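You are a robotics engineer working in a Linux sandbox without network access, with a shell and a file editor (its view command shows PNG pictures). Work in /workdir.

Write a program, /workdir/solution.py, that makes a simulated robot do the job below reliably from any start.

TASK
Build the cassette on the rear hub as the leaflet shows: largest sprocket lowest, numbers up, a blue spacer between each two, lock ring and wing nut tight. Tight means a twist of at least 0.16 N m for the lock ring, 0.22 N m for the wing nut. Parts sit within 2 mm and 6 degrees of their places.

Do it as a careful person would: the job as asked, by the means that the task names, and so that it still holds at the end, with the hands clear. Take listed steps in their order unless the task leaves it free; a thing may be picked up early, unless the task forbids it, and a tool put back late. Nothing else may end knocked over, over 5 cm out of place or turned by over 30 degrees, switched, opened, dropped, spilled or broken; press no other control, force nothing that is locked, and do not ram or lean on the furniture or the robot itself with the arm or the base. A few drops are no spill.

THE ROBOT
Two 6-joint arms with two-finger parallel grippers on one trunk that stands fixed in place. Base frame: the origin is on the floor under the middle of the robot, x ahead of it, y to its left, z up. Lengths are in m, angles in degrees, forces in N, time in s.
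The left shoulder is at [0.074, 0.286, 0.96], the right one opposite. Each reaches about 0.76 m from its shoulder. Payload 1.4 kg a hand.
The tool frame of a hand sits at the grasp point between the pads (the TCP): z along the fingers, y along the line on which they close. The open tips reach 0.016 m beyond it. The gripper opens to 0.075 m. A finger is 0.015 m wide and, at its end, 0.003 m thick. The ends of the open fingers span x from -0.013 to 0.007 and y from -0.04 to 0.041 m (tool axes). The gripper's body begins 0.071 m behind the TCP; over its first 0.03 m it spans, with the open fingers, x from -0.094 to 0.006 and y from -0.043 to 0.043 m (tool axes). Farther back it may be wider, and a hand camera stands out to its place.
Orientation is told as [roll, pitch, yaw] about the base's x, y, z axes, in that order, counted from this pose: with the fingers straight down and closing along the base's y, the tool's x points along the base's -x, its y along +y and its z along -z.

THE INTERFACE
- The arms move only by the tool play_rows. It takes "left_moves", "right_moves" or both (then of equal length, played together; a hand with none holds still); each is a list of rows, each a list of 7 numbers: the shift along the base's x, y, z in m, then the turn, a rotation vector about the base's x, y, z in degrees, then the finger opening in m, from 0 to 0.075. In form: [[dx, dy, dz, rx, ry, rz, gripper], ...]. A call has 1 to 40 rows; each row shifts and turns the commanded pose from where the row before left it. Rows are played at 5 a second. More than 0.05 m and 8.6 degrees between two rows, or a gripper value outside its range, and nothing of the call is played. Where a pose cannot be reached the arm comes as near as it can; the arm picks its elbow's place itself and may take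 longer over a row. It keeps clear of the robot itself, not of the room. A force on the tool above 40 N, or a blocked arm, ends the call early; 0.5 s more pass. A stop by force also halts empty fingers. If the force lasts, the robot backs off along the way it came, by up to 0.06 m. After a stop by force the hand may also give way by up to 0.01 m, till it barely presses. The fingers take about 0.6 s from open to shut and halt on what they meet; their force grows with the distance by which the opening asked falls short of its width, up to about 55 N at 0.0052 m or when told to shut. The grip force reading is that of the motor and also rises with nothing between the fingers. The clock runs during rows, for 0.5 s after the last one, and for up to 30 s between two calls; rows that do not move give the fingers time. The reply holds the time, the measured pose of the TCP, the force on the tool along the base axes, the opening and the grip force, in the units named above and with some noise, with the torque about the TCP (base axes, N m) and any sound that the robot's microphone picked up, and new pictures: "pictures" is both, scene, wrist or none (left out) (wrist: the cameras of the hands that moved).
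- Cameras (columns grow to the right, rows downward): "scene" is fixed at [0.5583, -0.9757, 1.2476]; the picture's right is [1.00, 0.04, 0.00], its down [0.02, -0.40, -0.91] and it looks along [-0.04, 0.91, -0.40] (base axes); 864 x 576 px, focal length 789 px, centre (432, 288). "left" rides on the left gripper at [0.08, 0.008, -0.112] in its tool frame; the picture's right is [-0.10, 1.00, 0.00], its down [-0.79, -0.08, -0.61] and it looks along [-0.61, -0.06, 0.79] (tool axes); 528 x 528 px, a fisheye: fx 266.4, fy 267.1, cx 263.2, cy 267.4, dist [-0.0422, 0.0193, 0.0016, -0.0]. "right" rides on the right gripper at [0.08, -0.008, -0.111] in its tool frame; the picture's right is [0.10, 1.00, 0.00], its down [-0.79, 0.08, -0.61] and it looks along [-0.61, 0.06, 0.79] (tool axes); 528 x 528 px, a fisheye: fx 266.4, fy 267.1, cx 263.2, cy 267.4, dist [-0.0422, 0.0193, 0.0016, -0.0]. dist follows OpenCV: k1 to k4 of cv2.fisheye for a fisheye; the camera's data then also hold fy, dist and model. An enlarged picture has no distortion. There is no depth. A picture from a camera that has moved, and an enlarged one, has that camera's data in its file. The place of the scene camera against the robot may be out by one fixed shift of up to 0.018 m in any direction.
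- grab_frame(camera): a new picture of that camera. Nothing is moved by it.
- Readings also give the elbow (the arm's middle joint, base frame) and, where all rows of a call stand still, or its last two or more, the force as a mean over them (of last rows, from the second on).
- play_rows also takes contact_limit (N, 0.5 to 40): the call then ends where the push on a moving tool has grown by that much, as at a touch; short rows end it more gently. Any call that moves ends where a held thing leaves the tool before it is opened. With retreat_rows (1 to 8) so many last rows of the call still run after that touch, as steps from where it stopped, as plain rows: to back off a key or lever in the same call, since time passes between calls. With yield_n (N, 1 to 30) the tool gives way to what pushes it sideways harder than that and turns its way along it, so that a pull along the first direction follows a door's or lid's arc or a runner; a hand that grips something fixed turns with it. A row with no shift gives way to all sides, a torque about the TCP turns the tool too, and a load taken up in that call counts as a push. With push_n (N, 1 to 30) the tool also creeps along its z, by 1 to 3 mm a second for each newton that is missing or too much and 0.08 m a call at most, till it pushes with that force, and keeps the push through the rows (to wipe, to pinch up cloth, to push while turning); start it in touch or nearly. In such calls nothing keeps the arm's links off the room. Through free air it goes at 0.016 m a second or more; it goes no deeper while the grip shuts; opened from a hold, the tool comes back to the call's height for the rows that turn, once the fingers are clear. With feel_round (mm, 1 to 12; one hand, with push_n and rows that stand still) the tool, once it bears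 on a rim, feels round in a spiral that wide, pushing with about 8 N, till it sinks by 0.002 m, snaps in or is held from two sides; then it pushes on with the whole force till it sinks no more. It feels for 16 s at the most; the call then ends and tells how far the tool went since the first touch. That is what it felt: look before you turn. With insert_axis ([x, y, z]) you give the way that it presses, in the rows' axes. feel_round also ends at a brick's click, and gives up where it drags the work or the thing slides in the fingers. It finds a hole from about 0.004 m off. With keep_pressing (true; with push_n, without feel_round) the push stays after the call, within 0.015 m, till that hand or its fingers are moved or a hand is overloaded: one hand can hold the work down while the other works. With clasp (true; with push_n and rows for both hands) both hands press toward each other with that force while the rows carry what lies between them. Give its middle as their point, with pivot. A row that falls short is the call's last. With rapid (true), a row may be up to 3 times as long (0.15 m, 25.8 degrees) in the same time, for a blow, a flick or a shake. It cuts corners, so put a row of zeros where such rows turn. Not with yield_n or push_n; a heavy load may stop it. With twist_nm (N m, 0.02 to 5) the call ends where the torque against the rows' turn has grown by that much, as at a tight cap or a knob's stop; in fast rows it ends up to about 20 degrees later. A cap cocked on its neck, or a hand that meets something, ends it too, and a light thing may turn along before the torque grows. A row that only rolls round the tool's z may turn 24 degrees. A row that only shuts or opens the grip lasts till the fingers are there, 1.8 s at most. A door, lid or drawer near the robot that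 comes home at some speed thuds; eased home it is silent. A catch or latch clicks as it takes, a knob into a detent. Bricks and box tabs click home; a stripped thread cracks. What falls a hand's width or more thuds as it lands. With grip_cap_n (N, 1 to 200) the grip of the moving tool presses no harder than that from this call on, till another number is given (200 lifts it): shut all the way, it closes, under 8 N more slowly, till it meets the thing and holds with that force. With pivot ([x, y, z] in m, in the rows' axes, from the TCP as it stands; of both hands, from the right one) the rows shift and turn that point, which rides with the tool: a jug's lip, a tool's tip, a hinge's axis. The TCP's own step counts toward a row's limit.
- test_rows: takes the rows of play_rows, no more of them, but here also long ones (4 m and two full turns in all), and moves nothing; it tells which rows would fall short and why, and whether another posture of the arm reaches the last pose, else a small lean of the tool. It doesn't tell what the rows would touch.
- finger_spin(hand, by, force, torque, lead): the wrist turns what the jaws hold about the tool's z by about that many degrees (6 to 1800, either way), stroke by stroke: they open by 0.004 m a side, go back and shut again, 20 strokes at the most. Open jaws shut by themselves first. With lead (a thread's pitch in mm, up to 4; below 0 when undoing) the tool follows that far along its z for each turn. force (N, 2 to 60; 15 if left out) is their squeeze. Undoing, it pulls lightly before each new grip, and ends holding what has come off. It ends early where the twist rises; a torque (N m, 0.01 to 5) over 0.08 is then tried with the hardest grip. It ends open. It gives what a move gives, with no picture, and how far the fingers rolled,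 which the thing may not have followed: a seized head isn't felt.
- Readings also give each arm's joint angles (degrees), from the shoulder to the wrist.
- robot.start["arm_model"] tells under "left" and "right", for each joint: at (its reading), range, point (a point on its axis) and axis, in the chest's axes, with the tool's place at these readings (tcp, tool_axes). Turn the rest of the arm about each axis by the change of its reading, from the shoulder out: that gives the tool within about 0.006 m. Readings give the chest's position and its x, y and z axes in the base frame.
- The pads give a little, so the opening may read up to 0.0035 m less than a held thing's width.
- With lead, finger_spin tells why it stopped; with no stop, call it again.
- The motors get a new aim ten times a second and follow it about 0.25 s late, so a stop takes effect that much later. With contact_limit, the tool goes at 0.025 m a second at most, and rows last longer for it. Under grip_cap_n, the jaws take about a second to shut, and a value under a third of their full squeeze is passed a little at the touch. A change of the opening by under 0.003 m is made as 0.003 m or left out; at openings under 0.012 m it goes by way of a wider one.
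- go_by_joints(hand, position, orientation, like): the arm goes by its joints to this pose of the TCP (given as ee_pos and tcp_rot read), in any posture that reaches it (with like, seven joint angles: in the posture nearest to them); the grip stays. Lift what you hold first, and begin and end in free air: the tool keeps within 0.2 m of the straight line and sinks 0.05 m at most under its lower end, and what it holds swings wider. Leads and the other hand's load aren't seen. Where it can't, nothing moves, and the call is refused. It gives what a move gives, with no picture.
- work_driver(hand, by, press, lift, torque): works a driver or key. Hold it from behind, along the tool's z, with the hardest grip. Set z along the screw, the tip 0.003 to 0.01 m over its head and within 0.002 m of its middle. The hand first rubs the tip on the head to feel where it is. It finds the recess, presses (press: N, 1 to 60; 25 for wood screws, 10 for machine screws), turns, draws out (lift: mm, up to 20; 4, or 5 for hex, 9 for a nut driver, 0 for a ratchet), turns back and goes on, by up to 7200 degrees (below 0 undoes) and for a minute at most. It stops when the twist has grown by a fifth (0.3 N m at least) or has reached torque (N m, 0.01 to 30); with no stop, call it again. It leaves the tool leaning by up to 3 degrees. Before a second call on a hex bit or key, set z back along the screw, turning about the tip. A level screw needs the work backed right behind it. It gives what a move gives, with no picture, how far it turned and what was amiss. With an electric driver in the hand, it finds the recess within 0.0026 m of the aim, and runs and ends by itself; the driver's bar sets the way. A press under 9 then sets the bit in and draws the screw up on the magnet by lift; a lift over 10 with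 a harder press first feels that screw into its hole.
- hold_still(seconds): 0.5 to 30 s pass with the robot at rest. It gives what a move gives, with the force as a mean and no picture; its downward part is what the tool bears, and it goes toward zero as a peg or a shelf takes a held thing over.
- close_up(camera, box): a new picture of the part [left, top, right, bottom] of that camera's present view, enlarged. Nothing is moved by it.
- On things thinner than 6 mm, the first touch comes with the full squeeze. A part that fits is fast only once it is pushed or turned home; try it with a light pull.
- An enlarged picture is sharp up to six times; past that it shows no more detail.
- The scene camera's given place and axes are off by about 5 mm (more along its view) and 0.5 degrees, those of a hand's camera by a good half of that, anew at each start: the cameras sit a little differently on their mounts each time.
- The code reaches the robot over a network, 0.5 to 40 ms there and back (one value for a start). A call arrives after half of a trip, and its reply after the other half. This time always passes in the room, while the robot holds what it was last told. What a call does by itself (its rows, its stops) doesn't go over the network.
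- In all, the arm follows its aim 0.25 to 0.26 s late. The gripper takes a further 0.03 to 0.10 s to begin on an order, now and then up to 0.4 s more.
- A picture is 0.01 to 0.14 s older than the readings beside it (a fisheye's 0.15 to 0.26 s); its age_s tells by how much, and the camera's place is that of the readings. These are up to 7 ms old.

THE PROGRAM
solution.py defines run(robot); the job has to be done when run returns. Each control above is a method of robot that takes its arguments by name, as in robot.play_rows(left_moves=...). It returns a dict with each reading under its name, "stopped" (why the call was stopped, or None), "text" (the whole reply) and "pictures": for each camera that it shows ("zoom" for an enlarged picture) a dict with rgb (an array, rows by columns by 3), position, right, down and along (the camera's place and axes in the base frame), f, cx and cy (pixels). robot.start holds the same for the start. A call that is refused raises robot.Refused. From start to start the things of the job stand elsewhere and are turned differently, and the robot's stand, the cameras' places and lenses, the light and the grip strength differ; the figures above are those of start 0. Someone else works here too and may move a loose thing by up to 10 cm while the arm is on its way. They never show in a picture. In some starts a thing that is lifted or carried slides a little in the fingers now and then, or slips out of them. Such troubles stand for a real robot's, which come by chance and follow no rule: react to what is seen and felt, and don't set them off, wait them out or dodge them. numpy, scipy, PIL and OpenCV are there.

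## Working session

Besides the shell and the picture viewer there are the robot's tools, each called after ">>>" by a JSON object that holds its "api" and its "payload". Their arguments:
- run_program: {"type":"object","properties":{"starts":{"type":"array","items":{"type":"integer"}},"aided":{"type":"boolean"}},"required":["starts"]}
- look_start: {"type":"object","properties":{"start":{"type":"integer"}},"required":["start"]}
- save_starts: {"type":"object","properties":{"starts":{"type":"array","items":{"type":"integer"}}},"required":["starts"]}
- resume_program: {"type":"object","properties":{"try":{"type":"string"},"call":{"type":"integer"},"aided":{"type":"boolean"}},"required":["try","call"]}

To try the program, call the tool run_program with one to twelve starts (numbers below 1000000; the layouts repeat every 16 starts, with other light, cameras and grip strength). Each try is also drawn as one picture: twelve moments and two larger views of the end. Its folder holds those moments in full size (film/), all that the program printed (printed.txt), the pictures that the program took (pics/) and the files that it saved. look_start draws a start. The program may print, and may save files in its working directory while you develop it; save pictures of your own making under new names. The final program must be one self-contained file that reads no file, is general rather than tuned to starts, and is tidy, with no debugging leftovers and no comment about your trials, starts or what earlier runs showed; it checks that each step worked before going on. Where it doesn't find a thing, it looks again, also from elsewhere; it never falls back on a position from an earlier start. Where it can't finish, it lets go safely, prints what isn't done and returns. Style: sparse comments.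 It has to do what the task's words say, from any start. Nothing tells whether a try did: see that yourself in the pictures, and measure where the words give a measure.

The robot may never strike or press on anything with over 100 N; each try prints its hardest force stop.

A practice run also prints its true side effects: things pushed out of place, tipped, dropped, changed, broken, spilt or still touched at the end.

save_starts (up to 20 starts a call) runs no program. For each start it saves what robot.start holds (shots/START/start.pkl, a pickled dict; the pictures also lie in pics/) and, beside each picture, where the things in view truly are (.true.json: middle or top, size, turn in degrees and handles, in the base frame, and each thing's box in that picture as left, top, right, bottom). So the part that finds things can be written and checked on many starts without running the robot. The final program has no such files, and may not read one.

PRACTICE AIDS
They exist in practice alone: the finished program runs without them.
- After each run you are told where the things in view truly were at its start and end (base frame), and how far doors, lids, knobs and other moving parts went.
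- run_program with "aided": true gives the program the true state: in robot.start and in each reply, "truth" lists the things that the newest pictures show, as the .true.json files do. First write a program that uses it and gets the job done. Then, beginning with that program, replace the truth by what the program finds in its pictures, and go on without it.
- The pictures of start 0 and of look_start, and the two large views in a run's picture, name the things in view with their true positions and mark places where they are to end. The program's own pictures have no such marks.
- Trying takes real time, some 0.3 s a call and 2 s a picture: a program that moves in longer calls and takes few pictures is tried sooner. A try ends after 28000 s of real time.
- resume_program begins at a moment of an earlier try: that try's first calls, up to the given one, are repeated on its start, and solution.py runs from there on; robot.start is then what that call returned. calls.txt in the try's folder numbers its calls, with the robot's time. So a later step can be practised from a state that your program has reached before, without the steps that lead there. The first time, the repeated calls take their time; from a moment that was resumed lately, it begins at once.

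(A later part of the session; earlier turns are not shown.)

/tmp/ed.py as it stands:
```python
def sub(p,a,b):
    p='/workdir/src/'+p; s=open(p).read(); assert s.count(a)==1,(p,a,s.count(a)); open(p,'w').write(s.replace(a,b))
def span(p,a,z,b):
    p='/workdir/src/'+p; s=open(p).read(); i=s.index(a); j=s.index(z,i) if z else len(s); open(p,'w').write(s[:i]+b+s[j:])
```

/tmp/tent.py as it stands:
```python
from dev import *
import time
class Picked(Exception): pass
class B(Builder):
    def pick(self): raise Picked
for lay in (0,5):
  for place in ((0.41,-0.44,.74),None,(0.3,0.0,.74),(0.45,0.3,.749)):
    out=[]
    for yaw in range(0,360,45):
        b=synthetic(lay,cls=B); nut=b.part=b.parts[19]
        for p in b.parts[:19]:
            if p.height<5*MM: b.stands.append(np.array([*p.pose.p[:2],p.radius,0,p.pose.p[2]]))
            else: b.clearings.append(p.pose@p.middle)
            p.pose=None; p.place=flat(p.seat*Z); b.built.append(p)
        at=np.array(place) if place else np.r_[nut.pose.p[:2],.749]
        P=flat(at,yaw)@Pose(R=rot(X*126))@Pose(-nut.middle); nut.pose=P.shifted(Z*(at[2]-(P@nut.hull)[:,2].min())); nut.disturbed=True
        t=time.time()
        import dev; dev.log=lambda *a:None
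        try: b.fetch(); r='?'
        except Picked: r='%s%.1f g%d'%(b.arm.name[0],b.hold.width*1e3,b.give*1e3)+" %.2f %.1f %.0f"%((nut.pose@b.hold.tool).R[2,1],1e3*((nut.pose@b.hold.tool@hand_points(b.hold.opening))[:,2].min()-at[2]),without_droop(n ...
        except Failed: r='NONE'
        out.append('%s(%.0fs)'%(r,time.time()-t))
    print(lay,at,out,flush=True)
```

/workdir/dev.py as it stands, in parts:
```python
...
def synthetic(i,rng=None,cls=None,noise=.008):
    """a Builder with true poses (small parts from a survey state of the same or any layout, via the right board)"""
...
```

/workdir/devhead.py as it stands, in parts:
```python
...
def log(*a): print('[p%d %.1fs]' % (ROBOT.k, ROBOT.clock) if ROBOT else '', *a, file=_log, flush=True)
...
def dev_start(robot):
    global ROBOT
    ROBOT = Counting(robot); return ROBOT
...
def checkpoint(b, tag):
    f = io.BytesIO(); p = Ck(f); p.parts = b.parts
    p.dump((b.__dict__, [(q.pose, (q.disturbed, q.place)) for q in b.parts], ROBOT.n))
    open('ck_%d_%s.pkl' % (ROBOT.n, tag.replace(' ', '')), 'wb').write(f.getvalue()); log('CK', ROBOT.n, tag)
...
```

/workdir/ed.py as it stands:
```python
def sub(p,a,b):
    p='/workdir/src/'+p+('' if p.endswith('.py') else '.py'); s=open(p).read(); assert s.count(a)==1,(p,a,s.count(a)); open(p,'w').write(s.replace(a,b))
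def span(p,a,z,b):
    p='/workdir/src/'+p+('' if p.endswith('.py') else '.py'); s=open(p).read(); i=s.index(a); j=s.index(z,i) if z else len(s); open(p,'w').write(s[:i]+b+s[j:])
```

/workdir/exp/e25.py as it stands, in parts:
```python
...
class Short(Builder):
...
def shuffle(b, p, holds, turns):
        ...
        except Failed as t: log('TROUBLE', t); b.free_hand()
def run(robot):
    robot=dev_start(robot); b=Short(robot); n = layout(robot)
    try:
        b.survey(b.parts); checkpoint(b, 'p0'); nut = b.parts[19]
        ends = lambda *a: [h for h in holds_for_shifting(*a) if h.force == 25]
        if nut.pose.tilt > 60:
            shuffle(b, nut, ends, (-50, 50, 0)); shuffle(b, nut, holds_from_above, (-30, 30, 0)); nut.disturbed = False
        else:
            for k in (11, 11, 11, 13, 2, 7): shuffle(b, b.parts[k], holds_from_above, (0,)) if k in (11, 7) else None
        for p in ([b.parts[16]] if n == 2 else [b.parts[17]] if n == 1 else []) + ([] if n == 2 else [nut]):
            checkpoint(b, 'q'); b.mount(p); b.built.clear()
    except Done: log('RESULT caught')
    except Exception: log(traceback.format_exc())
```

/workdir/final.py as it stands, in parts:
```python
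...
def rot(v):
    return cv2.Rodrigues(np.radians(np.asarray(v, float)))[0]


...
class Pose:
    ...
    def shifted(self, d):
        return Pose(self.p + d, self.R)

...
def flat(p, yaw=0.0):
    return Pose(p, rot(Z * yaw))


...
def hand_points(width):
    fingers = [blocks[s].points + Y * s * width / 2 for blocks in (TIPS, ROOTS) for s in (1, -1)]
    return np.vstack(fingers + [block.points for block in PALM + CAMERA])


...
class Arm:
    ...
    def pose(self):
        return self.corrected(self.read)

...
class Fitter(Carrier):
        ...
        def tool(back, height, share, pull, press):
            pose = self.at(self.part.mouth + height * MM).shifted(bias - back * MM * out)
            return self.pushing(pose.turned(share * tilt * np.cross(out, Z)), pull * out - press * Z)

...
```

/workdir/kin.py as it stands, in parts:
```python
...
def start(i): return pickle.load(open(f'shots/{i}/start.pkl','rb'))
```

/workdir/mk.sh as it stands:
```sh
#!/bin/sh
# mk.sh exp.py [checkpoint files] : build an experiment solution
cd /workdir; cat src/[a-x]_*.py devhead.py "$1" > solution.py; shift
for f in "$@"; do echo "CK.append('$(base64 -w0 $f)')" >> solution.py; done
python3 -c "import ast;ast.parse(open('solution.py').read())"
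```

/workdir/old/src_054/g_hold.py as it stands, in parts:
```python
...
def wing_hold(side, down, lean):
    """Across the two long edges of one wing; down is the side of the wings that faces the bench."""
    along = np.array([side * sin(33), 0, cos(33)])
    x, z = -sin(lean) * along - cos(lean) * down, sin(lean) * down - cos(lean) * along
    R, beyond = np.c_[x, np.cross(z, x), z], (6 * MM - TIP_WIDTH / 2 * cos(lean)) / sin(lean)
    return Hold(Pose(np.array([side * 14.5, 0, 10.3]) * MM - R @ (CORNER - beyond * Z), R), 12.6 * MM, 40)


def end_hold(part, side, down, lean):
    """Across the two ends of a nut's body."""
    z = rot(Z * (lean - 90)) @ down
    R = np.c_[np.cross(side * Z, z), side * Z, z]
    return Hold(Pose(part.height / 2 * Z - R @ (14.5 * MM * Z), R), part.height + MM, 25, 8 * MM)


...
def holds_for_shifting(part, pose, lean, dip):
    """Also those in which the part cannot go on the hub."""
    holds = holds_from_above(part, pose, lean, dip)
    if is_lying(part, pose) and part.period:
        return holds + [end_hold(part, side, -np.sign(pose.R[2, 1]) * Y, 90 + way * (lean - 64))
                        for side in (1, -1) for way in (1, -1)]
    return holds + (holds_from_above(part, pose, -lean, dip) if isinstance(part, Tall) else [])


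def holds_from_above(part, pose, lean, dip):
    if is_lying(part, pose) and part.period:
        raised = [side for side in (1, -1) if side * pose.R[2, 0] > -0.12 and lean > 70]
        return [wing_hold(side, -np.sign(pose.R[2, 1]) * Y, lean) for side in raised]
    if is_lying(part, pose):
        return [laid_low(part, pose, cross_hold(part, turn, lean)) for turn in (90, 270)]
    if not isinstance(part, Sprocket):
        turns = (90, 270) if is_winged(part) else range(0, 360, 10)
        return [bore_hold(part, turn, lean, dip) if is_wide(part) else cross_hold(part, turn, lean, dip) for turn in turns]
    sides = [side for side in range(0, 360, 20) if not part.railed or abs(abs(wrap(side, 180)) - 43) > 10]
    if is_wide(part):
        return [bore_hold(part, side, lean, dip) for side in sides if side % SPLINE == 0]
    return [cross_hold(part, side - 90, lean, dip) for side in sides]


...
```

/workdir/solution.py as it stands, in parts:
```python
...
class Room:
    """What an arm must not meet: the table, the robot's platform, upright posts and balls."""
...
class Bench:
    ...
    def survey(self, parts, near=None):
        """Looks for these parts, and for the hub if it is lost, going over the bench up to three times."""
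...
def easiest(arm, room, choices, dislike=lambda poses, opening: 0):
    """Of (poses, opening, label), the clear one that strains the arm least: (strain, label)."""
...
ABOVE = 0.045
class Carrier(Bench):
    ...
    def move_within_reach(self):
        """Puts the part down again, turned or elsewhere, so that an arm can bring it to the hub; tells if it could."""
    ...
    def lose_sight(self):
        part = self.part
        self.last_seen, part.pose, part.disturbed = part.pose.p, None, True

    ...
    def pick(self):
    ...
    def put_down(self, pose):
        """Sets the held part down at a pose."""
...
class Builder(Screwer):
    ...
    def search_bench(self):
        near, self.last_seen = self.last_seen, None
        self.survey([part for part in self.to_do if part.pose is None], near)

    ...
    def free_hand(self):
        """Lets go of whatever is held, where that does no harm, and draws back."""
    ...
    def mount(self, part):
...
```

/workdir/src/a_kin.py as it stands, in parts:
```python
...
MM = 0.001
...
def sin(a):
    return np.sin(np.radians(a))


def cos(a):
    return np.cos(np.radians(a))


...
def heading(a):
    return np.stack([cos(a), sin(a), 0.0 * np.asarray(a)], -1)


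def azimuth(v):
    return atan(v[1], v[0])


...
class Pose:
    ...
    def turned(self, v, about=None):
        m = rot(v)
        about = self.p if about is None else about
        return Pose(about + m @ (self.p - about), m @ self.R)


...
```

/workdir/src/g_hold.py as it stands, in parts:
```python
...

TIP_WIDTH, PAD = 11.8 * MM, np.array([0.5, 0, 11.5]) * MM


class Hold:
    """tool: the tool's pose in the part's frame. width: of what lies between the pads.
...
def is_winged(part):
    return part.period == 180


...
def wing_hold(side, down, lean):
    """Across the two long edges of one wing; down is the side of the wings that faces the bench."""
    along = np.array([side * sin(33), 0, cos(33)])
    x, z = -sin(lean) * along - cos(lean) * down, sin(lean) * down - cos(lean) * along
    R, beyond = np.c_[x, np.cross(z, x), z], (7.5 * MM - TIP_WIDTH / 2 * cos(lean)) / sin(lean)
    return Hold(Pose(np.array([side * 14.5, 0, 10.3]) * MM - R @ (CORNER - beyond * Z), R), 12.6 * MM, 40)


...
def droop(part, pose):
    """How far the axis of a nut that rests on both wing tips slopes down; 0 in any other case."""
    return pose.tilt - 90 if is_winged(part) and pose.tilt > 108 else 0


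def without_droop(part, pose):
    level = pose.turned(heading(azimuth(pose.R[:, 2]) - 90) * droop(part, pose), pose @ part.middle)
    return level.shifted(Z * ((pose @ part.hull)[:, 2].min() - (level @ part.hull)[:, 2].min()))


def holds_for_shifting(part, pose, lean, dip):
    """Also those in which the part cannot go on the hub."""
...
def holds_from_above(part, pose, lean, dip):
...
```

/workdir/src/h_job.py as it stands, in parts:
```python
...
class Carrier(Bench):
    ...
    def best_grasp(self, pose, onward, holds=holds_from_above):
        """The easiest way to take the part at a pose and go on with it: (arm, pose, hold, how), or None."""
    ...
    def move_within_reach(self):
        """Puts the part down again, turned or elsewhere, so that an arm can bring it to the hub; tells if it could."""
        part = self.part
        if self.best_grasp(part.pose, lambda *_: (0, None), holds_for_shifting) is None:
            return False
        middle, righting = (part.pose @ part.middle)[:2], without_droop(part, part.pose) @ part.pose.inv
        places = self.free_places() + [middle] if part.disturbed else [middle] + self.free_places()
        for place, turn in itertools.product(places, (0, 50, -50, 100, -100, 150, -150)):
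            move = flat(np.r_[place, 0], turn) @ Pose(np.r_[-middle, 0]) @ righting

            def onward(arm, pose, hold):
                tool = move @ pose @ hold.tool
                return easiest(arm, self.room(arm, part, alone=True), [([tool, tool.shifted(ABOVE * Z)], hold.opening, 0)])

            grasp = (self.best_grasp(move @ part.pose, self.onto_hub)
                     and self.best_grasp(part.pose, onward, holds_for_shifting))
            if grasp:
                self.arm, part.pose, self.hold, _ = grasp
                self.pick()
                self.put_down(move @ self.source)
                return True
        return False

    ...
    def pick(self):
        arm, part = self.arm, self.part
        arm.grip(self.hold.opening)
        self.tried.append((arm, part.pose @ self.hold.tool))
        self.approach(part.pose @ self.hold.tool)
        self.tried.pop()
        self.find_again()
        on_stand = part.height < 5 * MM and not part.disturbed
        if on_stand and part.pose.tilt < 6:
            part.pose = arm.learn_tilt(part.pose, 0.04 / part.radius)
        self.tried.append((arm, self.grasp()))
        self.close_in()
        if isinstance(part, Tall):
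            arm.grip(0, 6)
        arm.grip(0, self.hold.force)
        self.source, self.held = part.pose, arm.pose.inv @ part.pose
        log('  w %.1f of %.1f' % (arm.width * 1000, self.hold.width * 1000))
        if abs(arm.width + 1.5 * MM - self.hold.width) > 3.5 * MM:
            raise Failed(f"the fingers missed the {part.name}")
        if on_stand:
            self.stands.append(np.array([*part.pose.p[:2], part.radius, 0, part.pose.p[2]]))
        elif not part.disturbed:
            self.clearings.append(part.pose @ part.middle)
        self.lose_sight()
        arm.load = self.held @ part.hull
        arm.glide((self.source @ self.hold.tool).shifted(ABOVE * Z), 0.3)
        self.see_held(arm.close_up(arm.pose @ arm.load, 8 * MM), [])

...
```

```bash
cd /workdir && cat src/e_room.py | sed -n 1,75p; cat > /tmp/f.py <<'E'
from dev import *
b=synthetic(0); nut=b.part=b.parts[19]
for p in b.parts[:19]:
    p.pose=None; p.place=flat(p.seat*Z); b.built.append(p)
at=np.array((0.41,-0.44,.74))
for yaw in range(0,360,45):
    P=flat(at,yaw)@Pose(R=rot(X*126))@Pose(-nut.middle); nut.pose=P.shifted(Z*(at[2]-(P@nut.hull)[:,2].min())); nut.disturbed=True
    L=without_droop(nut,nut.pose); print(L.tilt,droop(nut,L),(L@nut.hull)[:,2].min(), b.best_grasp(L,b.onto_hub) is not None, [(L@h.tool@hand_points(h.opening))[:,2].min().round(4) for h in holds_from_above(nut,L,76,0)+holds_from_above(nut,L,88,0)+holds_for_shifting(nut,nut.pose,64,0)+holds_for_shifting(nut,nut.pose,84,0)])
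E
timeout 100 python3 - < /tmp/f.py
```

```text
# ---------------------------------------------------------------- keeping clear

PLATFORM_FRONT, PLATFORM_TOP = 0.165, 0.89
BOWS = (0, 0), (8, 0), (8, 8), (16, 0), (16, 16), (28, 10), (28, 28), (45, 20), (45, 45)


def arm_balls(base, q, opening, load=np.zeros((0, 3))):
    """Rows of x, y, z and radius that stand for the hand, its load and the arm's links."""
    pose, (_, elbow, bend, wrist) = forward(base, q)
    points = pose @ np.vstack([hand_points(opening), load])
    drum = wrist + 0.06 * np.cross(unit(wrist - bend), heading(q[0] + 90))
    links = np.vstack([np.linspace(elbow, bend, 7), wrist, drum])
    return np.vstack([np.c_[points, np.zeros(len(points))], np.c_[links, np.full(len(links), 0.042)]])


def balls_of(arm):
    return arm_balls(arm.base, arm.joints(arm.pose), arm.width, arm.load)


def gap_between(balls, others):
    return (cdist(balls[:, :3], others[:, :3]) - balls[:, 3:] - others[:, 3]).min(initial=np.inf)


class Room:
    """What an arm must not meet: the table, the robot's platform, upright posts and balls."""

    def __init__(self, table, posts, balls):
        self.table, self.posts, self.balls = table, np.reshape(posts, (-1, 5)), np.reshape(balls, (-1, 4))

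    def gap(self, balls):
        p, r = balls[:, :3], balls[:, 3]
        gap = np.minimum(p[:, 2] - self.table, np.maximum(p[:, 0] - PLATFORM_FRONT, p[:, 2] - PLATFORM_TOP))
        if len(self.posts):
            radius, low, high = self.posts[:, 2:].T
            out = cdist(p[:, :2], self.posts[:, :2]) - radius
            gap = np.minimum(gap, np.maximum(out, np.maximum(low - p[:, 2:], p[:, 2:] - high)).min(1))
        return min((gap - r).min(), gap_between(balls, self.balls) - 0.015)

    def fits(self, arm, pose, opening):
        """Degrees that the joints have to spare at a pose, and the gap left there."""
        q, spare = arm.reach(pose)
        return spare, self.gap(arm_balls(arm.base, q, opening, arm.load)) if spare > 0 else -1.0

    def route(self, arm, goal, margin=0.025):
        """A clear way to the goal, or None."""
        start, goal = arm.target, arm.reachable(goal)
        gaps = [self.gap(arm_balls(arm.base, arm.joints(end), arm.width, arm.load)) for end in (start, goal)]
        for way in ways(arm, start, goal) if gaps[1] >= 0 else ():
            poses = [forward(arm.base, q)[0] for q in way]
            needs = (min(margin, gaps[0] + 0.15 * norm(pose.p - start.p) - 0.003,
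                         gaps[1] + 0.15 * norm(pose.p - goal.p) - 0.003) for pose in poses)
            if all(self.gap(arm_balls(arm.base, q, arm.width, arm.load)) > need for q, need in zip(way, needs)):
                return poses
        return None


def ways(arm, start, goal):
    """Ways by the joints, ever more bowed up and back, and upright at the lower end."""
    for (lift, fold), rise in itertools.product(BOWS, (0, 0.06, 0.12)):
        top = min(start.p[2], goal.p[2]) + rise
        up, down = ([arm.reach(end.shifted(Z * h)) for h in np.arange(0, max(top - end.p[2], 0) + MM, 0.015)]
                    for end in (start, goal))
        if all(spare > 2 for _, spare in up[1:] + down[1:]):
            a, b = up[-1][0], down[-1][0]
            t = np.linspace(0, 1, 3 + int(abs(b - a).max() + 2 * lift) // 4)[1:-1, None]
            bow = (1 - abs(2 * t - 1) ** 3) * [0, -lift - fold / 2, fold, lift - fold / 2, 0, 0]
            across = np.clip(a + t * (b - a) + bow, np.minimum(LOW + arm.offset + 3, b), np.maximum(HIGH + arm.offset - 3, b))
            yield [q for q, _ in up[1:]] + list(across) + [q for q, _ in down[::-1]]


def lookouts(arm, point, distances, elevations, turns, dips, rolls=(0,)):
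    """Poses from which the camera sees a point; dip is how far off the fingers' direction."""
    bearing = azimuth(point - arm.base)
90.0 0 0.74 True [np.float64(0.7406), np.float64(0.7406), np.float64(0.7418), np.float64(0.7418), np.float64(0.7312), np.float64(0.7312), np.float64(0.7312), np.float64(0.7312), np.float64(0.7301), np.float64(0.7303), np.float64(0.7303), np.float64(0.7301)]
90.0 0 0.74 True [np.float64(0.7406), np.float64(0.7406), np.float64(0.7418), np.float64(0.7418), np.float64(0.7312), np.float64(0.7312), np.float64(0.7312), np.float64(0.7312), np.float64(0.7301), np.float64(0.7303), np.float64(0.7303), np.float64(0.7301)]
90.0 0 0.74 True [np.float64(0.7406), np.float64(0.7406), np.float64(0.7418), np.float64(0.7418), np.float64(0.7312), np.float64(0.7312), np.float64(0.7312), np.float64(0.7312), np.float64(0.7301), np.float64(0.7303), np.float64(0.7303), np.float64(0.7301)]
90.0 0 0.74 True [np.float64(0.7406), np.float64(0.7406), np.float64(0.7418), np.float64(0.7418), np.float64(0.7312), np.float64(0.7312), np.float64(0.7312), np.float64(0.7312), np.float64(0.7301), np.float64(0.7303), np.float64(0.7303), np.float64(0.7301)]
90.0 0 0.74 True [np.float64(0.7406), np.float64(0.7406), np.float64(0.7418), np.float64(0.7418), np.float64(0.7312), np.float64(0.7312), np.float64(0.7312), np.float64(0.7312), np.float64(0.7301), np.float64(0.7303), np.float64(0.7303), np.float64(0.7301)]
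90.0 0 0.74 True [np.float64(0.7406), np.float64(0.7406), np.float64(0.7418), np.float64(0.7418), np.float64(0.7312), np.float64(0.7312), np.float64(0.7312), np.float64(0.7312), np.float64(0.7301), np.float64(0.7303), np.float64(0.7303), np.float64(0.7301)]
90.0 0 0.74 True [np.float64(0.7406), np.float64(0.7406), np.float64(0.7418), np.float64(0.7418), np.float64(0.7312), np.float64(0.7312), np.float64(0.7312), np.float64(0.7312), np.float64(0.7301), np.float64(0.7303), np.float64(0.7303), np.float64(0.7301)]
90.0 0 0.74 True [np.float64(0.7406), np.float64(0.7406), np.float64(0.7418), np.float64(0.7418), np.float64(0.7312), np.float64(0.7312), np.float64(0.7312), np.float64(0.7312), np.float64(0.7301), np.float64(0.7303), np.float64(0.7303), np.float64(0.7301)]
```

```bash
cd /workdir && cp old/src_054/g_hold.py old/src_054/h_job.py src/ && python3 - <<'E'
exec(open('/workdir/ed.py').read())
sub('g_hold.py','''def end_hold(part, side, down, lean):
    """Across the two ends of a nut's body."""
    z = rot(Z * (lean - 90)) @ down
    R = np.c_[np.cross(side * Z, z), side * Z, z]
    return Hold(Pose(part.height / 2 * Z - R @ (14.5 * MM * Z), R), part.height + MM, 25, 8 * MM)
''','''def underside(pose):
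    """The side of a lying nut's wings that faces the bench."""
    return -np.sign(pose.R[2, 1]) * Y


def once_gripped(part, pose):
    """A part's pose when the fingers have closed on it: they tip a nut that rests on both wing tips onto its side."""
    if not is_winged(part) or pose.tilt < 108:
        return pose
    rim = pose @ (part.height * Z + part.radius * underside(pose))
    return pose.turned(heading(azimuth(pose.R[:, 2]) - 90) * (pose.tilt - 90), rim)


def end_hold(part, pose, side, lean):
    """Across the two ends of a nut's body."""
    z, tip = rot(Z * (lean - 90)) @ underside(pose), pose.inv @ once_gripped(part, pose)
    R, clear = np.c_[np.cross(side * Z, z), side * Z, z], 8 * MM + 1.7 * part.radius * sin(tip.tilt)
    return Hold(tip @ Pose(part.height / 2 * Z - R @ (14.5 * MM * Z), R), part.height + MM, 25, clear)
''')
sub('g_hold.py','''        return holds + [end_hold(part, side, -np.sign(pose.R[2, 1]) * Y, 90 + way * (lean - 64))
                        for side in (1, -1) for way in (1, -1)]
''','''        return holds + [end_hold(part, pose, side, 90 + way * (lean - 64)) for side in (1, -1) for way in (1, -1)]
''')
sub('g_hold.py','''> -0.12 and lean > 70]
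        return [wing_hold(side, -np.sign(pose.R[2, 1]) * Y, lean)''','''> -0.12 and lean > 70 and pose.tilt < ON_TIPS]
        return [wing_hold(side, underside(pose), lean)''')
sub('g_hold.py','pose.tilt < 108','pose.tilt < ON_TIPS')
sub('g_hold.py','''np.array([0.5, 0, 11.5]) * MM
''','''np.array([0.5, 0, 11.5]) * MM
ON_TIPS = 108  # a nut that is tilted farther rests on both wing tips
''')
sub('g_hold.py','(6 * MM - TIP_WIDTH / 2 * cos(lean))','(7.5 * MM - TIP_WIDTH / 2 * cos(lean))')
sub('h_job.py','self.best_grasp(move @ part.pose, self.onto_hub)','self.best_grasp(move @ once_gripped(part, part.pose), self.onto_hub)')
sub('h_job.py','''        self.source, self.held = part.pose, arm.pose.inv @ part.pose
''','''        self.source = part.pose = once_gripped(part, part.pose)
        self.held = arm.pose.inv @ part.pose
''')
E
sed -i 's/without_droop/once_gripped/' /tmp/tent.py; timeout 550 python3 - < /tmp/tent.py; grep -n "def tilt" -A3 src/a_kin.py
```

```text
0 [ 0.41 -0.44  0.74] ['r13.0 g0 -0.00 8.1 90(0s)', 'r13.0 g0 -0.00 8.1 90(0s)', 'r13.0 g0 0.00 8.1 90(0s)', 'r13.0 g0 0.00 8.1 90(0s)', 'r13.0 g0 0.00 8.1 90(0s)', 'r13.0 g0 0.00 8.1 90(0s)', 'r13.0 g0 -0.00 8.1 90(0s)', 'r13.0 g0 -0.00 8.1 90(0s)']
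0 [ 0.37 -0.38  0.75] ['r13.0 g0 -0.00 8.1 90(0s)', 'r13.0 g0 -0.00 8.1 90(0s)', 'r13.0 g0 0.00 8.1 90(0s)', 'r13.0 g0 0.00 8.1 90(0s)', 'r13.0 g0 0.00 8.1 90(0s)', 'r13.0 g0 0.00 8.1 90(0s)', 'r13.0 g0 -0.00 8.1 90(0s)', 'r13.0 g0 -0.00 8.1 90(0s)']
0 [0.3  0.   0.74] ['r13.0 g0 -0.00 8.1 90(0s)', 'r13.0 g0 -0.00 8.1 90(0s)', 'r13.0 g0 -0.00 8.1 90(0s)', 'r13.0 g0 0.00 6.8 90(0s)', 'r13.0 g0 0.00 8.1 90(0s)', 'r13.0 g0 0.00 8.1 90(0s)', 'r13.0 g0 0.00 8.1 90(0s)', 'r13.0 g0 0.00 7.1 90(0s)']
0 [0.45 0.3  0.75] ['l13.0 g0 -0.00 7.8 90(1s)', 'l13.0 g0 -0.00 8.1 90(1s)', 'l13.0 g0 -0.00 8.1 90(1s)', 'l13.0 g0 0.00 8.1 90(1s)', 'l13.0 g0 0.00 7.8 90(1s)', 'l13.0 g0 0.00 8.1 90(1s)', 'l13.0 g0 0.00 8.1 90(1s)', 'l13.0 g0 -0.00 8.1 90(1s)']
5 [ 0.41 -0.44  0.74] ['r13.0 g0 -0.00 8.1 90(0s)', 'r13.0 g0 -0.00 8.1 90(0s)', 'r13.0 g0 0.00 6.0 90(0s)', 'r13.0 g0 0.00 8.1 90(0s)', 'r13.0 g0 0.00 8.1 90(0s)', 'r13.0 g0 0.00 8.1 90(0s)', 'r13.0 g0 -0.00 6.2 90(0s)', 'r13.0 g0 -0.00 8.1 90(0s)']
5 [ 0.27 -0.23  0.75] ['r13.0 g0 -0.00 7.8 90(0s)', 'r13.0 g0 -0.00 8.1 90(0s)', 'r13.0 g0 -0.00 8.1 90(0s)', 'r13.0 g0 0.00 8.1 90(0s)', 'r13.0 g0 0.00 7.8 90(0s)', 'r13.0 g0 0.00 8.1 90(0s)', 'r13.0 g0 0.00 8.1 90(0s)', 'r13.0 g0 -0.00 8.1 90(0s)']
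5 [0.3  0.   0.74] ['r13.0 g14 -0.00 8.1 90(0s)', 'r13.0 g6 -0.00 6.2 90(0s)', 'l13.0 g0 0.00 8.1 90(0s)', 'r13.0 g14 -0.00 8.1 90(0s)', 'NONE(0s)', 'r13.0 g0 0.00 8.1 90(0s)', 'r13.0 g14 0.00 7.5 90(0s)', 'NONE(0s)']
5 [0.45 0.3  0.75] ['l13.0 g14 -0.00 8.1 90(0s)', 'NONE(0s)', 'NONE(0s)', 'l13.0 g0 0.00 6.7 90(0s)', 'l13.0 g6 0.00 7.5 90(0s)', 'l13.0 g14 0.00 8.1 90(0s)', 'l13.0 g14 -0.00 6.7 90(0s)', 'l13.0 g0 -0.00 7.8 90(0s)']
99:    def tilt(self):
100-        return atan(norm(self.R[:2, 2]), self.R[2, 2])
101-
102-    def shifted(self, d):
```

```bash
cd /workdir && python3 - <<'E'
s=open('exp/e25.py').read()
s=s[:s.index('def run(robot)')]+'''
def make_tent(b, p, turns):
    b.part, b.tried = p, []
    ends = lambda *a: [h for h in holds_for_shifting(*a) if h.force == 25]
    for attempt in range(3):
        try:
            if p.pose is None: b.search_bench()
            if p.pose.tilt > 108 or p.pose.tilt < 60: return
            for turn in turns:
                def moved(pose):
                    m = pose @ p.middle
                    roll = np.degrees(np.arcsin(pose.R[2, 0])) * np.sign(pose.R[2, 1])
                    pose = pose @ flat(0 * Z, -roll)
                    return pose.turned(heading(azimuth(pose.R[:, 2]) + 90) * 28, m).turned(Z * turn, m).shifted(3 * MM * Z)
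                def onward(arm, pose, hold):
                    tool = moved(pose) @ hold.tool
                    return easiest(arm, Room(.72, [], []), [([tool, tool.shifted(ABOVE * Z)], hold.opening, 0)])
                g = b.best_grasp(p.pose, onward, ends)
                if g:
                    b.arm, p.pose, b.hold, _ = g; log('=====', p.name, b.arm.name, 'make tent', turn)
                    b.pick(); b.hold.opening = .026; b.put_down(moved(b.source)); return
            log('NO GRASP'); return
        except Failed as t: log('TROUBLE', t); b.free_hand()
def look(b, p):
    if p.pose is not None: b.lose_sight()
    b.search_bench(); log('RESULT tilt %.0f' % p.pose.tilt, p.pose.p * 1000)
def run(robot):
    robot=dev_start(robot); b=Short(robot); rng = np.random.default_rng(int(abs(robot.start['pictures']['left']['rgb'].sum())))
    try:
        b.survey(b.parts); checkpoint(b, 'p0'); nut = b.parts[19]
        for k in range(2):
            make_tent(b, nut, rng.permutation([-90, -60, -30, 0, 30, 60, 90])); look(b, nut)
            if nut.pose.tilt > 108 and k == 0:
                b.tried = []; log('===== righting')
                try: b.move_within_reach()
                except Failed as t: log('TROUBLE', t); b.free_hand()
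                look(b, nut)
            if k == 0:
                for _ in range(2): shuffle(b, nut, holds_from_above, (0, -30, 30)); look(b, nut)
        log('===== mount'); b.mount(nut)
    except Done: log('RESULT caught')
    except Exception: log(traceback.format_exc())
'''
open('exp/e28.py','w').write(s)
E
./mk.sh exp/e28.py
```

```text
(no output)
```

>>> {"api": "run_program", "payload": {"starts": [544,549,551,560,565,567,576,581,583], "aided": true}}

```text
start 544: the program ran to its end; ended at 821 s after 598 calls; force stops 0; side effects: none; picture: runs/055_start544/film.png
truly, at the start (base frame, m): rear hub middle [0.544, 0.0, 0.829], turned -90.0 degrees; spoke guard middle [0.65, 0.346, 0.762], turned -88.0 degrees; thirty-two tooth sprocket middle [0.655, 0.186, 0.762], turned -88.0 degrees; spacer middle [0.535, -0.211, 0.764], turned -90.0 degrees; twenty-eight tooth sprocket middle [0.49, 0.346, 0.762], turned -88.0 degrees; spacer middle [0.535, -0.291, 0.764], turned -90.0 degrees; twenty-four tooth sprocket middle [0.489, 0.181, 0.762], turned -88.0 degrees; spacer middle [0.435, -0.126, 0.764], turned -90.0 degrees; twenty-one tooth sprocket middle [0.618, -0.137, 0.762], turned -90.0 degrees; spacer middle [0.46, -0.196, 0.764], turned -90.0 degrees; eighteen tooth sprocket middle [0.622, -0.367, 0.762], turned -90.0 degrees; spacer middle [0.468, -0.266, 0.764], turned -90.0 degrees; sixteen tooth sprocket middle [0.625, -0.255, 0.762], turned -90.0 degrees; spacer middle [0.455, -0.336, 0.764], turned -90.0 degrees; fourteen tooth sprocket middle [0.512, -0.127, 0.762], turned -90.0 degrees; spacer middle [0.388, -0.181, 0.764], turned -90.0 degrees
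truly, at the end (base frame, m): rear hub middle [0.544, 0.0, 0.829], turned -90.0 degrees; spoke guard middle [0.65, 0.346, 0.762], turned -88.0 degrees; thirty-two tooth sprocket middle [0.655, 0.186, 0.762], turned -88.0 degrees; spacer middle [0.535, -0.211, 0.764], turned -90.0 degrees; twenty-eight tooth sprocket middle [0.49, 0.346, 0.762], turned -88.0 degrees; spacer middle [0.535, -0.291, 0.764], turned -90.0 degrees; twenty-four tooth sprocket middle [0.489, 0.181, 0.762], turned -88.0 degrees; spacer middle [0.435, -0.126, 0.764], turned -90.0 degrees; twenty-one tooth sprocket middle [0.618, -0.137, 0.762], turned -90.0 degrees; spacer middle [0.46, -0.196, 0.764], turned -90.0 degrees; eighteen tooth sprocket middle [0.622, -0.367, 0.762], turned -90.0 degrees; spacer middle [0.468, -0.266, 0.764], turned -90.0 degrees; sixteen tooth sprocket middle [0.625, -0.255, 0.762], turned -90.0 degrees; spacer middle [0.455, -0.336, 0.764], turned -90.0 degrees; fourteen tooth sprocket middle [0.512, -0.127, 0.762], turned -90.0 degrees; spacer middle [0.388, -0.181, 0.764], turned -90.0 degrees
The wing nut is tightened to 0.62 N m.

start 549: the program ran to its end; ended at 475 s after 432 calls; force stops 0; side effects: none; picture: runs/055_start549/film.png
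truly, at the start (base frame, m): rear hub middle [0.438, 0.152, 0.829], turned -88.0 degrees; spoke guard middle [0.568, 0.498, 0.762], turned -90.0 degrees; thirty-two tooth sprocket middle [0.569, 0.338, 0.762], turned -90.0 degrees; spacer middle [0.435, -0.061, 0.764], turned -90.0 degrees; twenty-eight tooth sprocket middle [0.41, 0.503, 0.762], turned -90.0 degrees; spacer middle [0.435, -0.141, 0.764], turned -90.0 degrees; twenty-four tooth sprocket middle [0.403, 0.338, 0.762], turned -90.0 degrees; spacer middle [0.335, 0.024, 0.764], turned -90.0 degrees; twenty-one tooth sprocket middle [0.518, 0.013, 0.762], turned -90.0 degrees; spacer middle [0.36, -0.046, 0.764], turned -90.0 degrees; eighteen tooth sprocket middle [0.522, -0.217, 0.762], turned -90.0 degrees; spacer middle [0.368, -0.116, 0.764], turned -90.0 degrees; sixteen tooth sprocket middle [0.525, -0.105, 0.762], turned -90.0 degrees; spacer middle [0.355, -0.186, 0.764], turned -90.0 degrees; fourteen tooth sprocket middle [0.412, 0.023, 0.762], turned -90.0 degrees; spacer middle [0.288, -0.031, 0.764], turned -90.0 degrees
truly, at the end (base frame, m): rear hub middle [0.438, 0.152, 0.829], turned -88.0 degrees; spoke guard middle [0.568, 0.498, 0.762], turned -90.0 degrees; thirty-two tooth sprocket middle [0.569, 0.338, 0.762], turned -90.0 degrees; spacer middle [0.435, -0.061, 0.764], turned -90.0 degrees; twenty-eight tooth sprocket middle [0.41, 0.503, 0.762], turned -90.0 degrees; spacer middle [0.435, -0.141, 0.764], turned -90.0 degrees; twenty-four tooth sprocket middle [0.403, 0.338, 0.762], turned -90.0 degrees; spacer middle [0.335, 0.024, 0.764], turned -90.0 degrees; twenty-one tooth sprocket middle [0.518, 0.013, 0.762], turned -90.0 degrees; spacer middle [0.36, -0.046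, 0.764], turned -90.0 degrees; eighteen tooth sprocket middle [0.523, -0.217, 0.762], turned -90.0 degrees; spacer middle [0.368, -0.116, 0.764], turned -90.0 degrees; sixteen tooth sprocket middle [0.525, -0.105, 0.762], turned -90.0 degrees; spacer middle [0.356, -0.186, 0.764], turned -90.0 degrees; fourteen tooth sprocket middle [0.412, 0.023, 0.762], turned -90.0 degrees; spacer middle [0.288, -0.031, 0.764], turned -90.0 degrees

start 551: the program ran to its end; ended at 771 s after 627 calls; force stops 0; side effects: none; picture: runs/055_start551/film.png
truly, at the start (base frame, m): rear hub middle [0.39, 0.15, 0.829], turned -90.0 degrees; spoke guard middle [0.429, 0.489, 0.762], turned -99.0 degrees; thirty-two tooth sprocket middle [0.405, 0.331, 0.762], turned -99.0 degrees; spacer middle [0.424, -0.062, 0.764], turned -92.0 degrees; twenty-eight tooth sprocket middle [0.272, 0.517, 0.762], turned -99.0 degrees; spacer middle [0.421, -0.142, 0.764], turned -92.0 degrees; twenty-four tooth sprocket middle [0.241, 0.355, 0.762], turned -99.0 degrees; spacer middle [0.327, 0.026, 0.764], turned -92.0 degrees; twenty-one tooth sprocket middle [0.509, 0.01, 0.762], turned -92.0 degrees; spacer middle [0.349, -0.044, 0.764], turned -92.0 degrees; eighteen tooth sprocket middle [0.506, -0.221, 0.762], turned -92.0 degrees; spacer middle [0.355, -0.115, 0.764], turned -92.0 degrees; sixteen tooth sprocket middle [0.512, -0.109, 0.762], turned -92.0 degrees; spacer middle [0.34, -0.184, 0.764], turned -92.0 degrees; fourteen tooth sprocket middle [0.403, 0.022, 0.762], turned -92.0 degrees; spacer middle [0.278, -0.027, 0.764], turned -92.0 degrees
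truly, at the end (base frame, m): rear hub middle [0.39, 0.15, 0.829], turned -90.0 degrees; spoke guard middle [0.429, 0.489, 0.762], turned -99.0 degrees; thirty-two tooth sprocket middle [0.405, 0.331, 0.762], turned -99.0 degrees; spacer middle [0.424, -0.062, 0.764], turned -92.0 degrees; twenty-eight tooth sprocket middle [0.272, 0.517, 0.762], turned -99.0 degrees; spacer middle [0.421, -0.142, 0.764], turned -92.0 degrees; twenty-four tooth sprocket middle [0.241, 0.355, 0.762], turned -99.0 degrees; spacer middle [0.327, 0.026, 0.764], turned -92.0 degrees; twenty-one tooth sprocket middle [0.509, 0.01, 0.762], turned -92.0 degrees; spacer middle [0.349, -0.044, 0.764], turned -92.0 degrees; eighteen tooth sprocket middle [0.506, -0.221, 0.762], turned -92.0 degrees; spacer middle [0.355, -0.115, 0.764], turned -92.0 degrees; sixteen tooth sprocket middle [0.512, -0.109, 0.762], turned -92.0 degrees; spacer middle [0.34, -0.184, 0.764], turned -91.0 degrees; fourteen tooth sprocket middle [0.403, 0.023, 0.762], turned -92.0 degrees; spacer middle [0.278, -0.027, 0.764], turned -92.0 degrees
The wing nut is tightened to 0.55 N m.

start 560: the program ran to its end; ended at 701 s after 536 calls; force stops 0; side effects: none; picture: runs/055_start560/film.png
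truly, at the start (base frame, m): rear hub middle [0.544, 0.0, 0.829], turned -90.0 degrees; spoke guard middle [0.65, 0.346, 0.762], turned -88.0 degrees; thirty-two tooth sprocket middle [0.655, 0.186, 0.762], turned -88.0 degrees; spacer middle [0.535, -0.211, 0.764], turned -90.0 degrees; twenty-eight tooth sprocket middle [0.49, 0.346, 0.762], turned -88.0 degrees; spacer middle [0.535, -0.291, 0.764], turned -90.0 degrees; twenty-four tooth sprocket middle [0.489, 0.181, 0.762], turned -88.0 degrees; spacer middle [0.435, -0.126, 0.764], turned -90.0 degrees; twenty-one tooth sprocket middle [0.618, -0.137, 0.762], turned -90.0 degrees; spacer middle [0.46, -0.196, 0.764], turned -90.0 degrees; eighteen tooth sprocket middle [0.622, -0.367, 0.762], turned -90.0 degrees; spacer middle [0.468, -0.266, 0.764], turned -90.0 degrees; sixteen tooth sprocket middle [0.625, -0.255, 0.762], turned -90.0 degrees; spacer middle [0.455, -0.336, 0.764], turned -90.0 degrees; fourteen tooth sprocket middle [0.512, -0.127, 0.762], turned -90.0 degrees; spacer middle [0.388, -0.181, 0.764], turned -90.0 degrees
truly, at the end (base frame, m): rear hub middle [0.544, 0.0, 0.829], turned -90.0 degrees; spoke guard middle [0.65, 0.346, 0.762], turned -88.0 degrees; thirty-two tooth sprocket middle [0.655, 0.186, 0.762], turned -88.0 degrees; spacer middle [0.535, -0.211, 0.764], turned -90.0 degrees; twenty-eight tooth sprocket middle [0.49, 0.346, 0.762], turned -88.0 degrees; spacer middle [0.535, -0.291, 0.764], turned -90.0 degrees; twenty-four tooth sprocket middle [0.489, 0.181, 0.762], turned -88.0 degrees; spacer middle [0.435, -0.126, 0.764], turned -90.0 degrees; twenty-one tooth sprocket middle [0.618, -0.137, 0.762], turned -90.0 degrees; spacer middle [0.46, -0.196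, 0.764], turned -90.0 degrees; eighteen tooth sprocket middle [0.622, -0.367, 0.762], turned -90.0 degrees; spacer middle [0.468, -0.266, 0.764], turned -90.0 degrees; sixteen tooth sprocket middle [0.625, -0.255, 0.762], turned -90.0 degrees; spacer middle [0.455, -0.336, 0.764], turned -90.0 degrees; fourteen tooth sprocket middle [0.512, -0.127, 0.762], turned -90.0 degrees; spacer middle [0.388, -0.181, 0.764], turned -90.0 degrees
The wing nut is tightened to 0.50 N m.

start 565: the program ran to its end; ended at 862 s after 746 calls; force stops 0; side effects: none; picture: runs/055_start565/film.png
truly, at the start (base frame, m): rear hub middle [0.438, 0.152, 0.829], turned -88.0 degrees; spoke guard middle [0.568, 0.498, 0.762], turned -90.0 degrees; thirty-two tooth sprocket middle [0.569, 0.338, 0.762], turned -90.0 degrees; spacer middle [0.435, -0.061, 0.764], turned -90.0 degrees; twenty-eight tooth sprocket middle [0.409, 0.503, 0.762], turned -90.0 degrees; spacer middle [0.435, -0.141, 0.764], turned -90.0 degrees; twenty-four tooth sprocket middle [0.403, 0.338, 0.762], turned -90.0 degrees; spacer middle [0.335, 0.024, 0.764], turned -90.0 degrees; twenty-one tooth sprocket middle [0.518, 0.013, 0.762], turned -90.0 degrees; spacer middle [0.36, -0.046, 0.764], turned -90.0 degrees; eighteen tooth sprocket middle [0.522, -0.217, 0.762], turned -90.0 degrees; spacer middle [0.368, -0.116, 0.764], turned -90.0 degrees; sixteen tooth sprocket middle [0.525, -0.105, 0.762], turned -90.0 degrees; spacer middle [0.355, -0.186, 0.764], turned -90.0 degrees; fourteen tooth sprocket middle [0.412, 0.023, 0.762], turned -90.0 degrees; spacer middle [0.288, -0.031, 0.764], turned -90.0 degrees
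truly, at the end (base frame, m): rear hub middle [0.438, 0.152, 0.829], turned -88.0 degrees; spoke guard middle [0.568, 0.498, 0.762], turned -90.0 degrees; thirty-two tooth sprocket middle [0.569, 0.338, 0.762], turned -90.0 degrees; spacer middle [0.435, -0.061, 0.764], turned -90.0 degrees; twenty-eight tooth sprocket middle [0.409, 0.503, 0.762], turned -90.0 degrees; spacer middle [0.435, -0.141, 0.764], turned -90.0 degrees; twenty-four tooth sprocket middle [0.403, 0.338, 0.762], turned -90.0 degrees; spacer middle [0.335, 0.024, 0.764], turned -90.0 degrees; twenty-one tooth sprocket middle [0.518, 0.013, 0.762], turned -90.0 degrees; spacer middle [0.36, -0.046, 0.764], turned -90.0 degrees; eighteen tooth sprocket middle [0.522, -0.217, 0.762], turned -90.0 degrees; spacer middle [0.368, -0.116, 0.764], turned -90.0 degrees; sixteen tooth sprocket middle [0.525, -0.105, 0.762], turned -90.0 degrees; spacer middle [0.355, -0.186, 0.764], turned -90.0 degrees; fourteen tooth sprocket middle [0.412, 0.023, 0.762], turned -90.0 degrees; spacer middle [0.288, -0.031, 0.764], turned -90.0 degrees
The wing nut is tightened to 0.49 N m.

start 567: the program ran to its end; ended at 765 s after 602 calls; force stops 0; side effects: none; picture: runs/055_start567/film.png
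truly, at the start (base frame, m): rear hub middle [0.39, 0.15, 0.829], turned -90.0 degrees; spoke guard middle [0.429, 0.489, 0.762], turned -99.0 degrees; thirty-two tooth sprocket middle [0.406, 0.331, 0.762], turned -99.0 degrees; spacer middle [0.424, -0.062, 0.764], turned -92.0 degrees; twenty-eight tooth sprocket middle [0.272, 0.517, 0.762], turned -99.0 degrees; spacer middle [0.421, -0.142, 0.764], turned -92.0 degrees; twenty-four tooth sprocket middle [0.241, 0.355, 0.762], turned -99.0 degrees; spacer middle [0.327, 0.026, 0.764], turned -92.0 degrees; twenty-one tooth sprocket middle [0.509, 0.009, 0.762], turned -92.0 degrees; spacer middle [0.349, -0.045, 0.764], turned -92.0 degrees; eighteen tooth sprocket middle [0.506, -0.221, 0.762], turned -92.0 degrees; spacer middle [0.355, -0.115, 0.764], turned -92.0 degrees; sixteen tooth sprocket middle [0.512, -0.109, 0.762], turned -92.0 degrees; spacer middle [0.34, -0.184, 0.764], turned -92.0 degrees; fourteen tooth sprocket middle [0.403, 0.022, 0.762], turned -92.0 degrees; spacer middle [0.278, -0.027, 0.764], turned -92.0 degrees
truly, at the end (base frame, m): rear hub middle [0.39, 0.15, 0.829], turned -90.0 degrees; spoke guard middle [0.429, 0.489, 0.762], turned -99.0 degrees; thirty-two tooth sprocket middle [0.406, 0.331, 0.762], turned -99.0 degrees; spacer middle [0.424, -0.062, 0.764], turned -92.0 degrees; twenty-eight tooth sprocket middle [0.272, 0.517, 0.762], turned -99.0 degrees; spacer middle [0.421, -0.142, 0.764], turned -92.0 degrees; twenty-four tooth sprocket middle [0.241, 0.355, 0.762], turned -99.0 degrees; spacer middle [0.327, 0.026, 0.764], turned -92.0 degrees; twenty-one tooth sprocket middle [0.509, 0.009, 0.762], turned -92.0 degrees; spacer middle [0.349, -0.045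, 0.764], turned -92.0 degrees; eighteen tooth sprocket middle [0.506, -0.221, 0.762], turned -92.0 degrees; spacer middle [0.355, -0.115, 0.764], turned -92.0 degrees; sixteen tooth sprocket middle [0.512, -0.109, 0.762], turned -92.0 degrees; spacer middle [0.34, -0.184, 0.764], turned -92.0 degrees; fourteen tooth sprocket middle [0.403, 0.022, 0.762], turned -92.0 degrees; spacer middle [0.278, -0.027, 0.764], turned -92.0 degrees
The wing nut is tightened to 0.54 N m.

start 576: the program ran to its end; ended at 969 s after 738 calls; force stops 0; side effects: none; picture: runs/055_start576/film.png
truly, at the start (base frame, m): rear hub middle [0.544, 0.0, 0.829], turned -90.0 degrees; spoke guard middle [0.65, 0.346, 0.762], turned -88.0 degrees; thirty-two tooth sprocket middle [0.655, 0.186, 0.762], turned -88.0 degrees; spacer middle [0.535, -0.211, 0.764], turned -90.0 degrees; twenty-eight tooth sprocket middle [0.49, 0.346, 0.762], turned -88.0 degrees; spacer middle [0.535, -0.291, 0.764], turned -90.0 degrees; twenty-four tooth sprocket middle [0.489, 0.181, 0.762], turned -88.0 degrees; spacer middle [0.435, -0.126, 0.764], turned -90.0 degrees; twenty-one tooth sprocket middle [0.618, -0.137, 0.762], turned -90.0 degrees; spacer middle [0.46, -0.196, 0.764], turned -90.0 degrees; eighteen tooth sprocket middle [0.622, -0.367, 0.762], turned -90.0 degrees; spacer middle [0.468, -0.266, 0.764], turned -90.0 degrees; sixteen tooth sprocket middle [0.625, -0.255, 0.762], turned -90.0 degrees; spacer middle [0.455, -0.336, 0.764], turned -90.0 degrees; fourteen tooth sprocket middle [0.512, -0.127, 0.762], turned -90.0 degrees; spacer middle [0.388, -0.181, 0.764], turned -90.0 degrees
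truly, at the end (base frame, m): rear hub middle [0.544, 0.0, 0.829], turned -90.0 degrees; spoke guard middle [0.65, 0.346, 0.762], turned -88.0 degrees; thirty-two tooth sprocket middle [0.655, 0.186, 0.762], turned -88.0 degrees; spacer middle [0.535, -0.211, 0.764], turned -90.0 degrees; twenty-eight tooth sprocket middle [0.49, 0.346, 0.762], turned -88.0 degrees; spacer middle [0.535, -0.291, 0.764], turned -90.0 degrees; twenty-four tooth sprocket middle [0.489, 0.181, 0.762], turned -88.0 degrees; spacer middle [0.435, -0.126, 0.764], turned -90.0 degrees; twenty-one tooth sprocket middle [0.618, -0.137, 0.762], turned -90.0 degrees; spacer middle [0.46, -0.196, 0.764], turned -90.0 degrees; eighteen tooth sprocket middle [0.622, -0.367, 0.762], turned -90.0 degrees; spacer middle [0.468, -0.266, 0.764], turned -90.0 degrees; sixteen tooth sprocket middle [0.625, -0.255, 0.762], turned -90.0 degrees; spacer middle [0.455, -0.336, 0.764], turned -90.0 degrees; fourteen tooth sprocket middle [0.512, -0.127, 0.762], turned -90.0 degrees; spacer middle [0.388, -0.181, 0.764], turned -90.0 degrees
The wing nut is tightened to 0.45 N m.

start 581: the program ran to its end; ended at 754 s after 574 calls; force stops 0; side effects: none; picture: runs/055_start581/film.png
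truly, at the start (base frame, m): rear hub middle [0.438, 0.152, 0.829], turned -88.0 degrees; spoke guard middle [0.568, 0.498, 0.762], turned -90.0 degrees; thirty-two tooth sprocket middle [0.569, 0.338, 0.762], turned -90.0 degrees; spacer middle [0.435, -0.061, 0.764], turned -90.0 degrees; twenty-eight tooth sprocket middle [0.409, 0.503, 0.762], turned -90.0 degrees; spacer middle [0.435, -0.141, 0.764], turned -90.0 degrees; twenty-four tooth sprocket middle [0.403, 0.338, 0.762], turned -90.0 degrees; spacer middle [0.335, 0.024, 0.764], turned -90.0 degrees; twenty-one tooth sprocket middle [0.518, 0.013, 0.762], turned -90.0 degrees; spacer middle [0.36, -0.046, 0.764], turned -90.0 degrees; eighteen tooth sprocket middle [0.522, -0.217, 0.762], turned -90.0 degrees; spacer middle [0.368, -0.116, 0.764], turned -90.0 degrees; sixteen tooth sprocket middle [0.525, -0.105, 0.762], turned -90.0 degrees; spacer middle [0.355, -0.186, 0.764], turned -90.0 degrees; fourteen tooth sprocket middle [0.412, 0.023, 0.762], turned -90.0 degrees; spacer middle [0.288, -0.031, 0.764], turned -90.0 degrees
truly, at the end (base frame, m): rear hub middle [0.438, 0.152, 0.829], turned -88.0 degrees; spoke guard middle [0.568, 0.498, 0.762], turned -90.0 degrees; thirty-two tooth sprocket middle [0.569, 0.338, 0.762], turned -90.0 degrees; spacer middle [0.435, -0.061, 0.764], turned -90.0 degrees; twenty-eight tooth sprocket middle [0.409, 0.503, 0.762], turned -90.0 degrees; spacer middle [0.435, -0.141, 0.764], turned -90.0 degrees; twenty-four tooth sprocket middle [0.403, 0.338, 0.762], turned -90.0 degrees; spacer middle [0.335, 0.024, 0.764], turned -90.0 degrees; twenty-one tooth sprocket middle [0.518, 0.013, 0.762], turned -90.0 degrees; spacer middle [0.36, -0.046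, 0.764], turned -90.0 degrees; eighteen tooth sprocket middle [0.522, -0.217, 0.762], turned -90.0 degrees; spacer middle [0.368, -0.116, 0.764], turned -90.0 degrees; sixteen tooth sprocket middle [0.525, -0.105, 0.762], turned -90.0 degrees; spacer middle [0.355, -0.186, 0.764], turned -90.0 degrees; fourteen tooth sprocket middle [0.412, 0.023, 0.762], turned -90.0 degrees; spacer middle [0.288, -0.031, 0.764], turned -90.0 degrees
The wing nut is tightened to 0.54 N m.

start 583: the program ran to its end; ended at 739 s after 617 calls; force stops 0; side effects: none; picture: runs/055_start583/film.png
truly, at the start (base frame, m): rear hub middle [0.39, 0.15, 0.829], turned -90.0 degrees; spoke guard middle [0.429, 0.489, 0.762], turned -99.0 degrees; thirty-two tooth sprocket middle [0.406, 0.331, 0.762], turned -99.0 degrees; spacer middle [0.424, -0.062, 0.764], turned -92.0 degrees; twenty-eight tooth sprocket middle [0.272, 0.517, 0.762], turned -99.0 degrees; spacer middle [0.421, -0.142, 0.764], turned -92.0 degrees; twenty-four tooth sprocket middle [0.241, 0.355, 0.762], turned -99.0 degrees; spacer middle [0.327, 0.026, 0.764], turned -92.0 degrees; twenty-one tooth sprocket middle [0.509, 0.009, 0.762], turned -92.0 degrees; spacer middle [0.349, -0.045, 0.764], turned -92.0 degrees; eighteen tooth sprocket middle [0.506, -0.221, 0.762], turned -92.0 degrees; spacer middle [0.355, -0.115, 0.764], turned -92.0 degrees; sixteen tooth sprocket middle [0.512, -0.109, 0.762], turned -92.0 degrees; spacer middle [0.34, -0.184, 0.764], turned -92.0 degrees; fourteen tooth sprocket middle [0.403, 0.022, 0.762], turned -92.0 degrees; spacer middle [0.278, -0.027, 0.764], turned -92.0 degrees
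truly, at the end (base frame, m): rear hub middle [0.39, 0.15, 0.829], turned -90.0 degrees; spoke guard middle [0.429, 0.489, 0.762], turned -99.0 degrees; thirty-two tooth sprocket middle [0.406, 0.331, 0.762], turned -99.0 degrees; spacer middle [0.423, -0.062, 0.764], turned -92.0 degrees; twenty-eight tooth sprocket middle [0.272, 0.517, 0.762], turned -99.0 degrees; spacer middle [0.421, -0.142, 0.764], turned -92.0 degrees; twenty-four tooth sprocket middle [0.241, 0.355, 0.762], turned -99.0 degrees; spacer middle [0.326, 0.026, 0.764], turned -92.0 degrees; twenty-one tooth sprocket middle [0.509, 0.009, 0.762], turned -92.0 degrees; spacer middle [0.349, -0.044, 0.764], turned -92.0 degrees; eighteen tooth sprocket middle [0.505, -0.221, 0.762], turned -92.0 degrees; spacer middle [0.355, -0.115, 0.764], turned -92.0 degrees; sixteen tooth sprocket middle [0.512, -0.109, 0.762], turned -92.0 degrees; spacer middle [0.345, -0.177, 0.763], turned -85.0 degrees; fourteen tooth sprocket middle [0.403, 0.022, 0.762], turned -92.0 degrees; spacer middle [0.277, -0.027, 0.764], turned -92.0 degrees
The wing nut is tightened to 0.43 N m.
```

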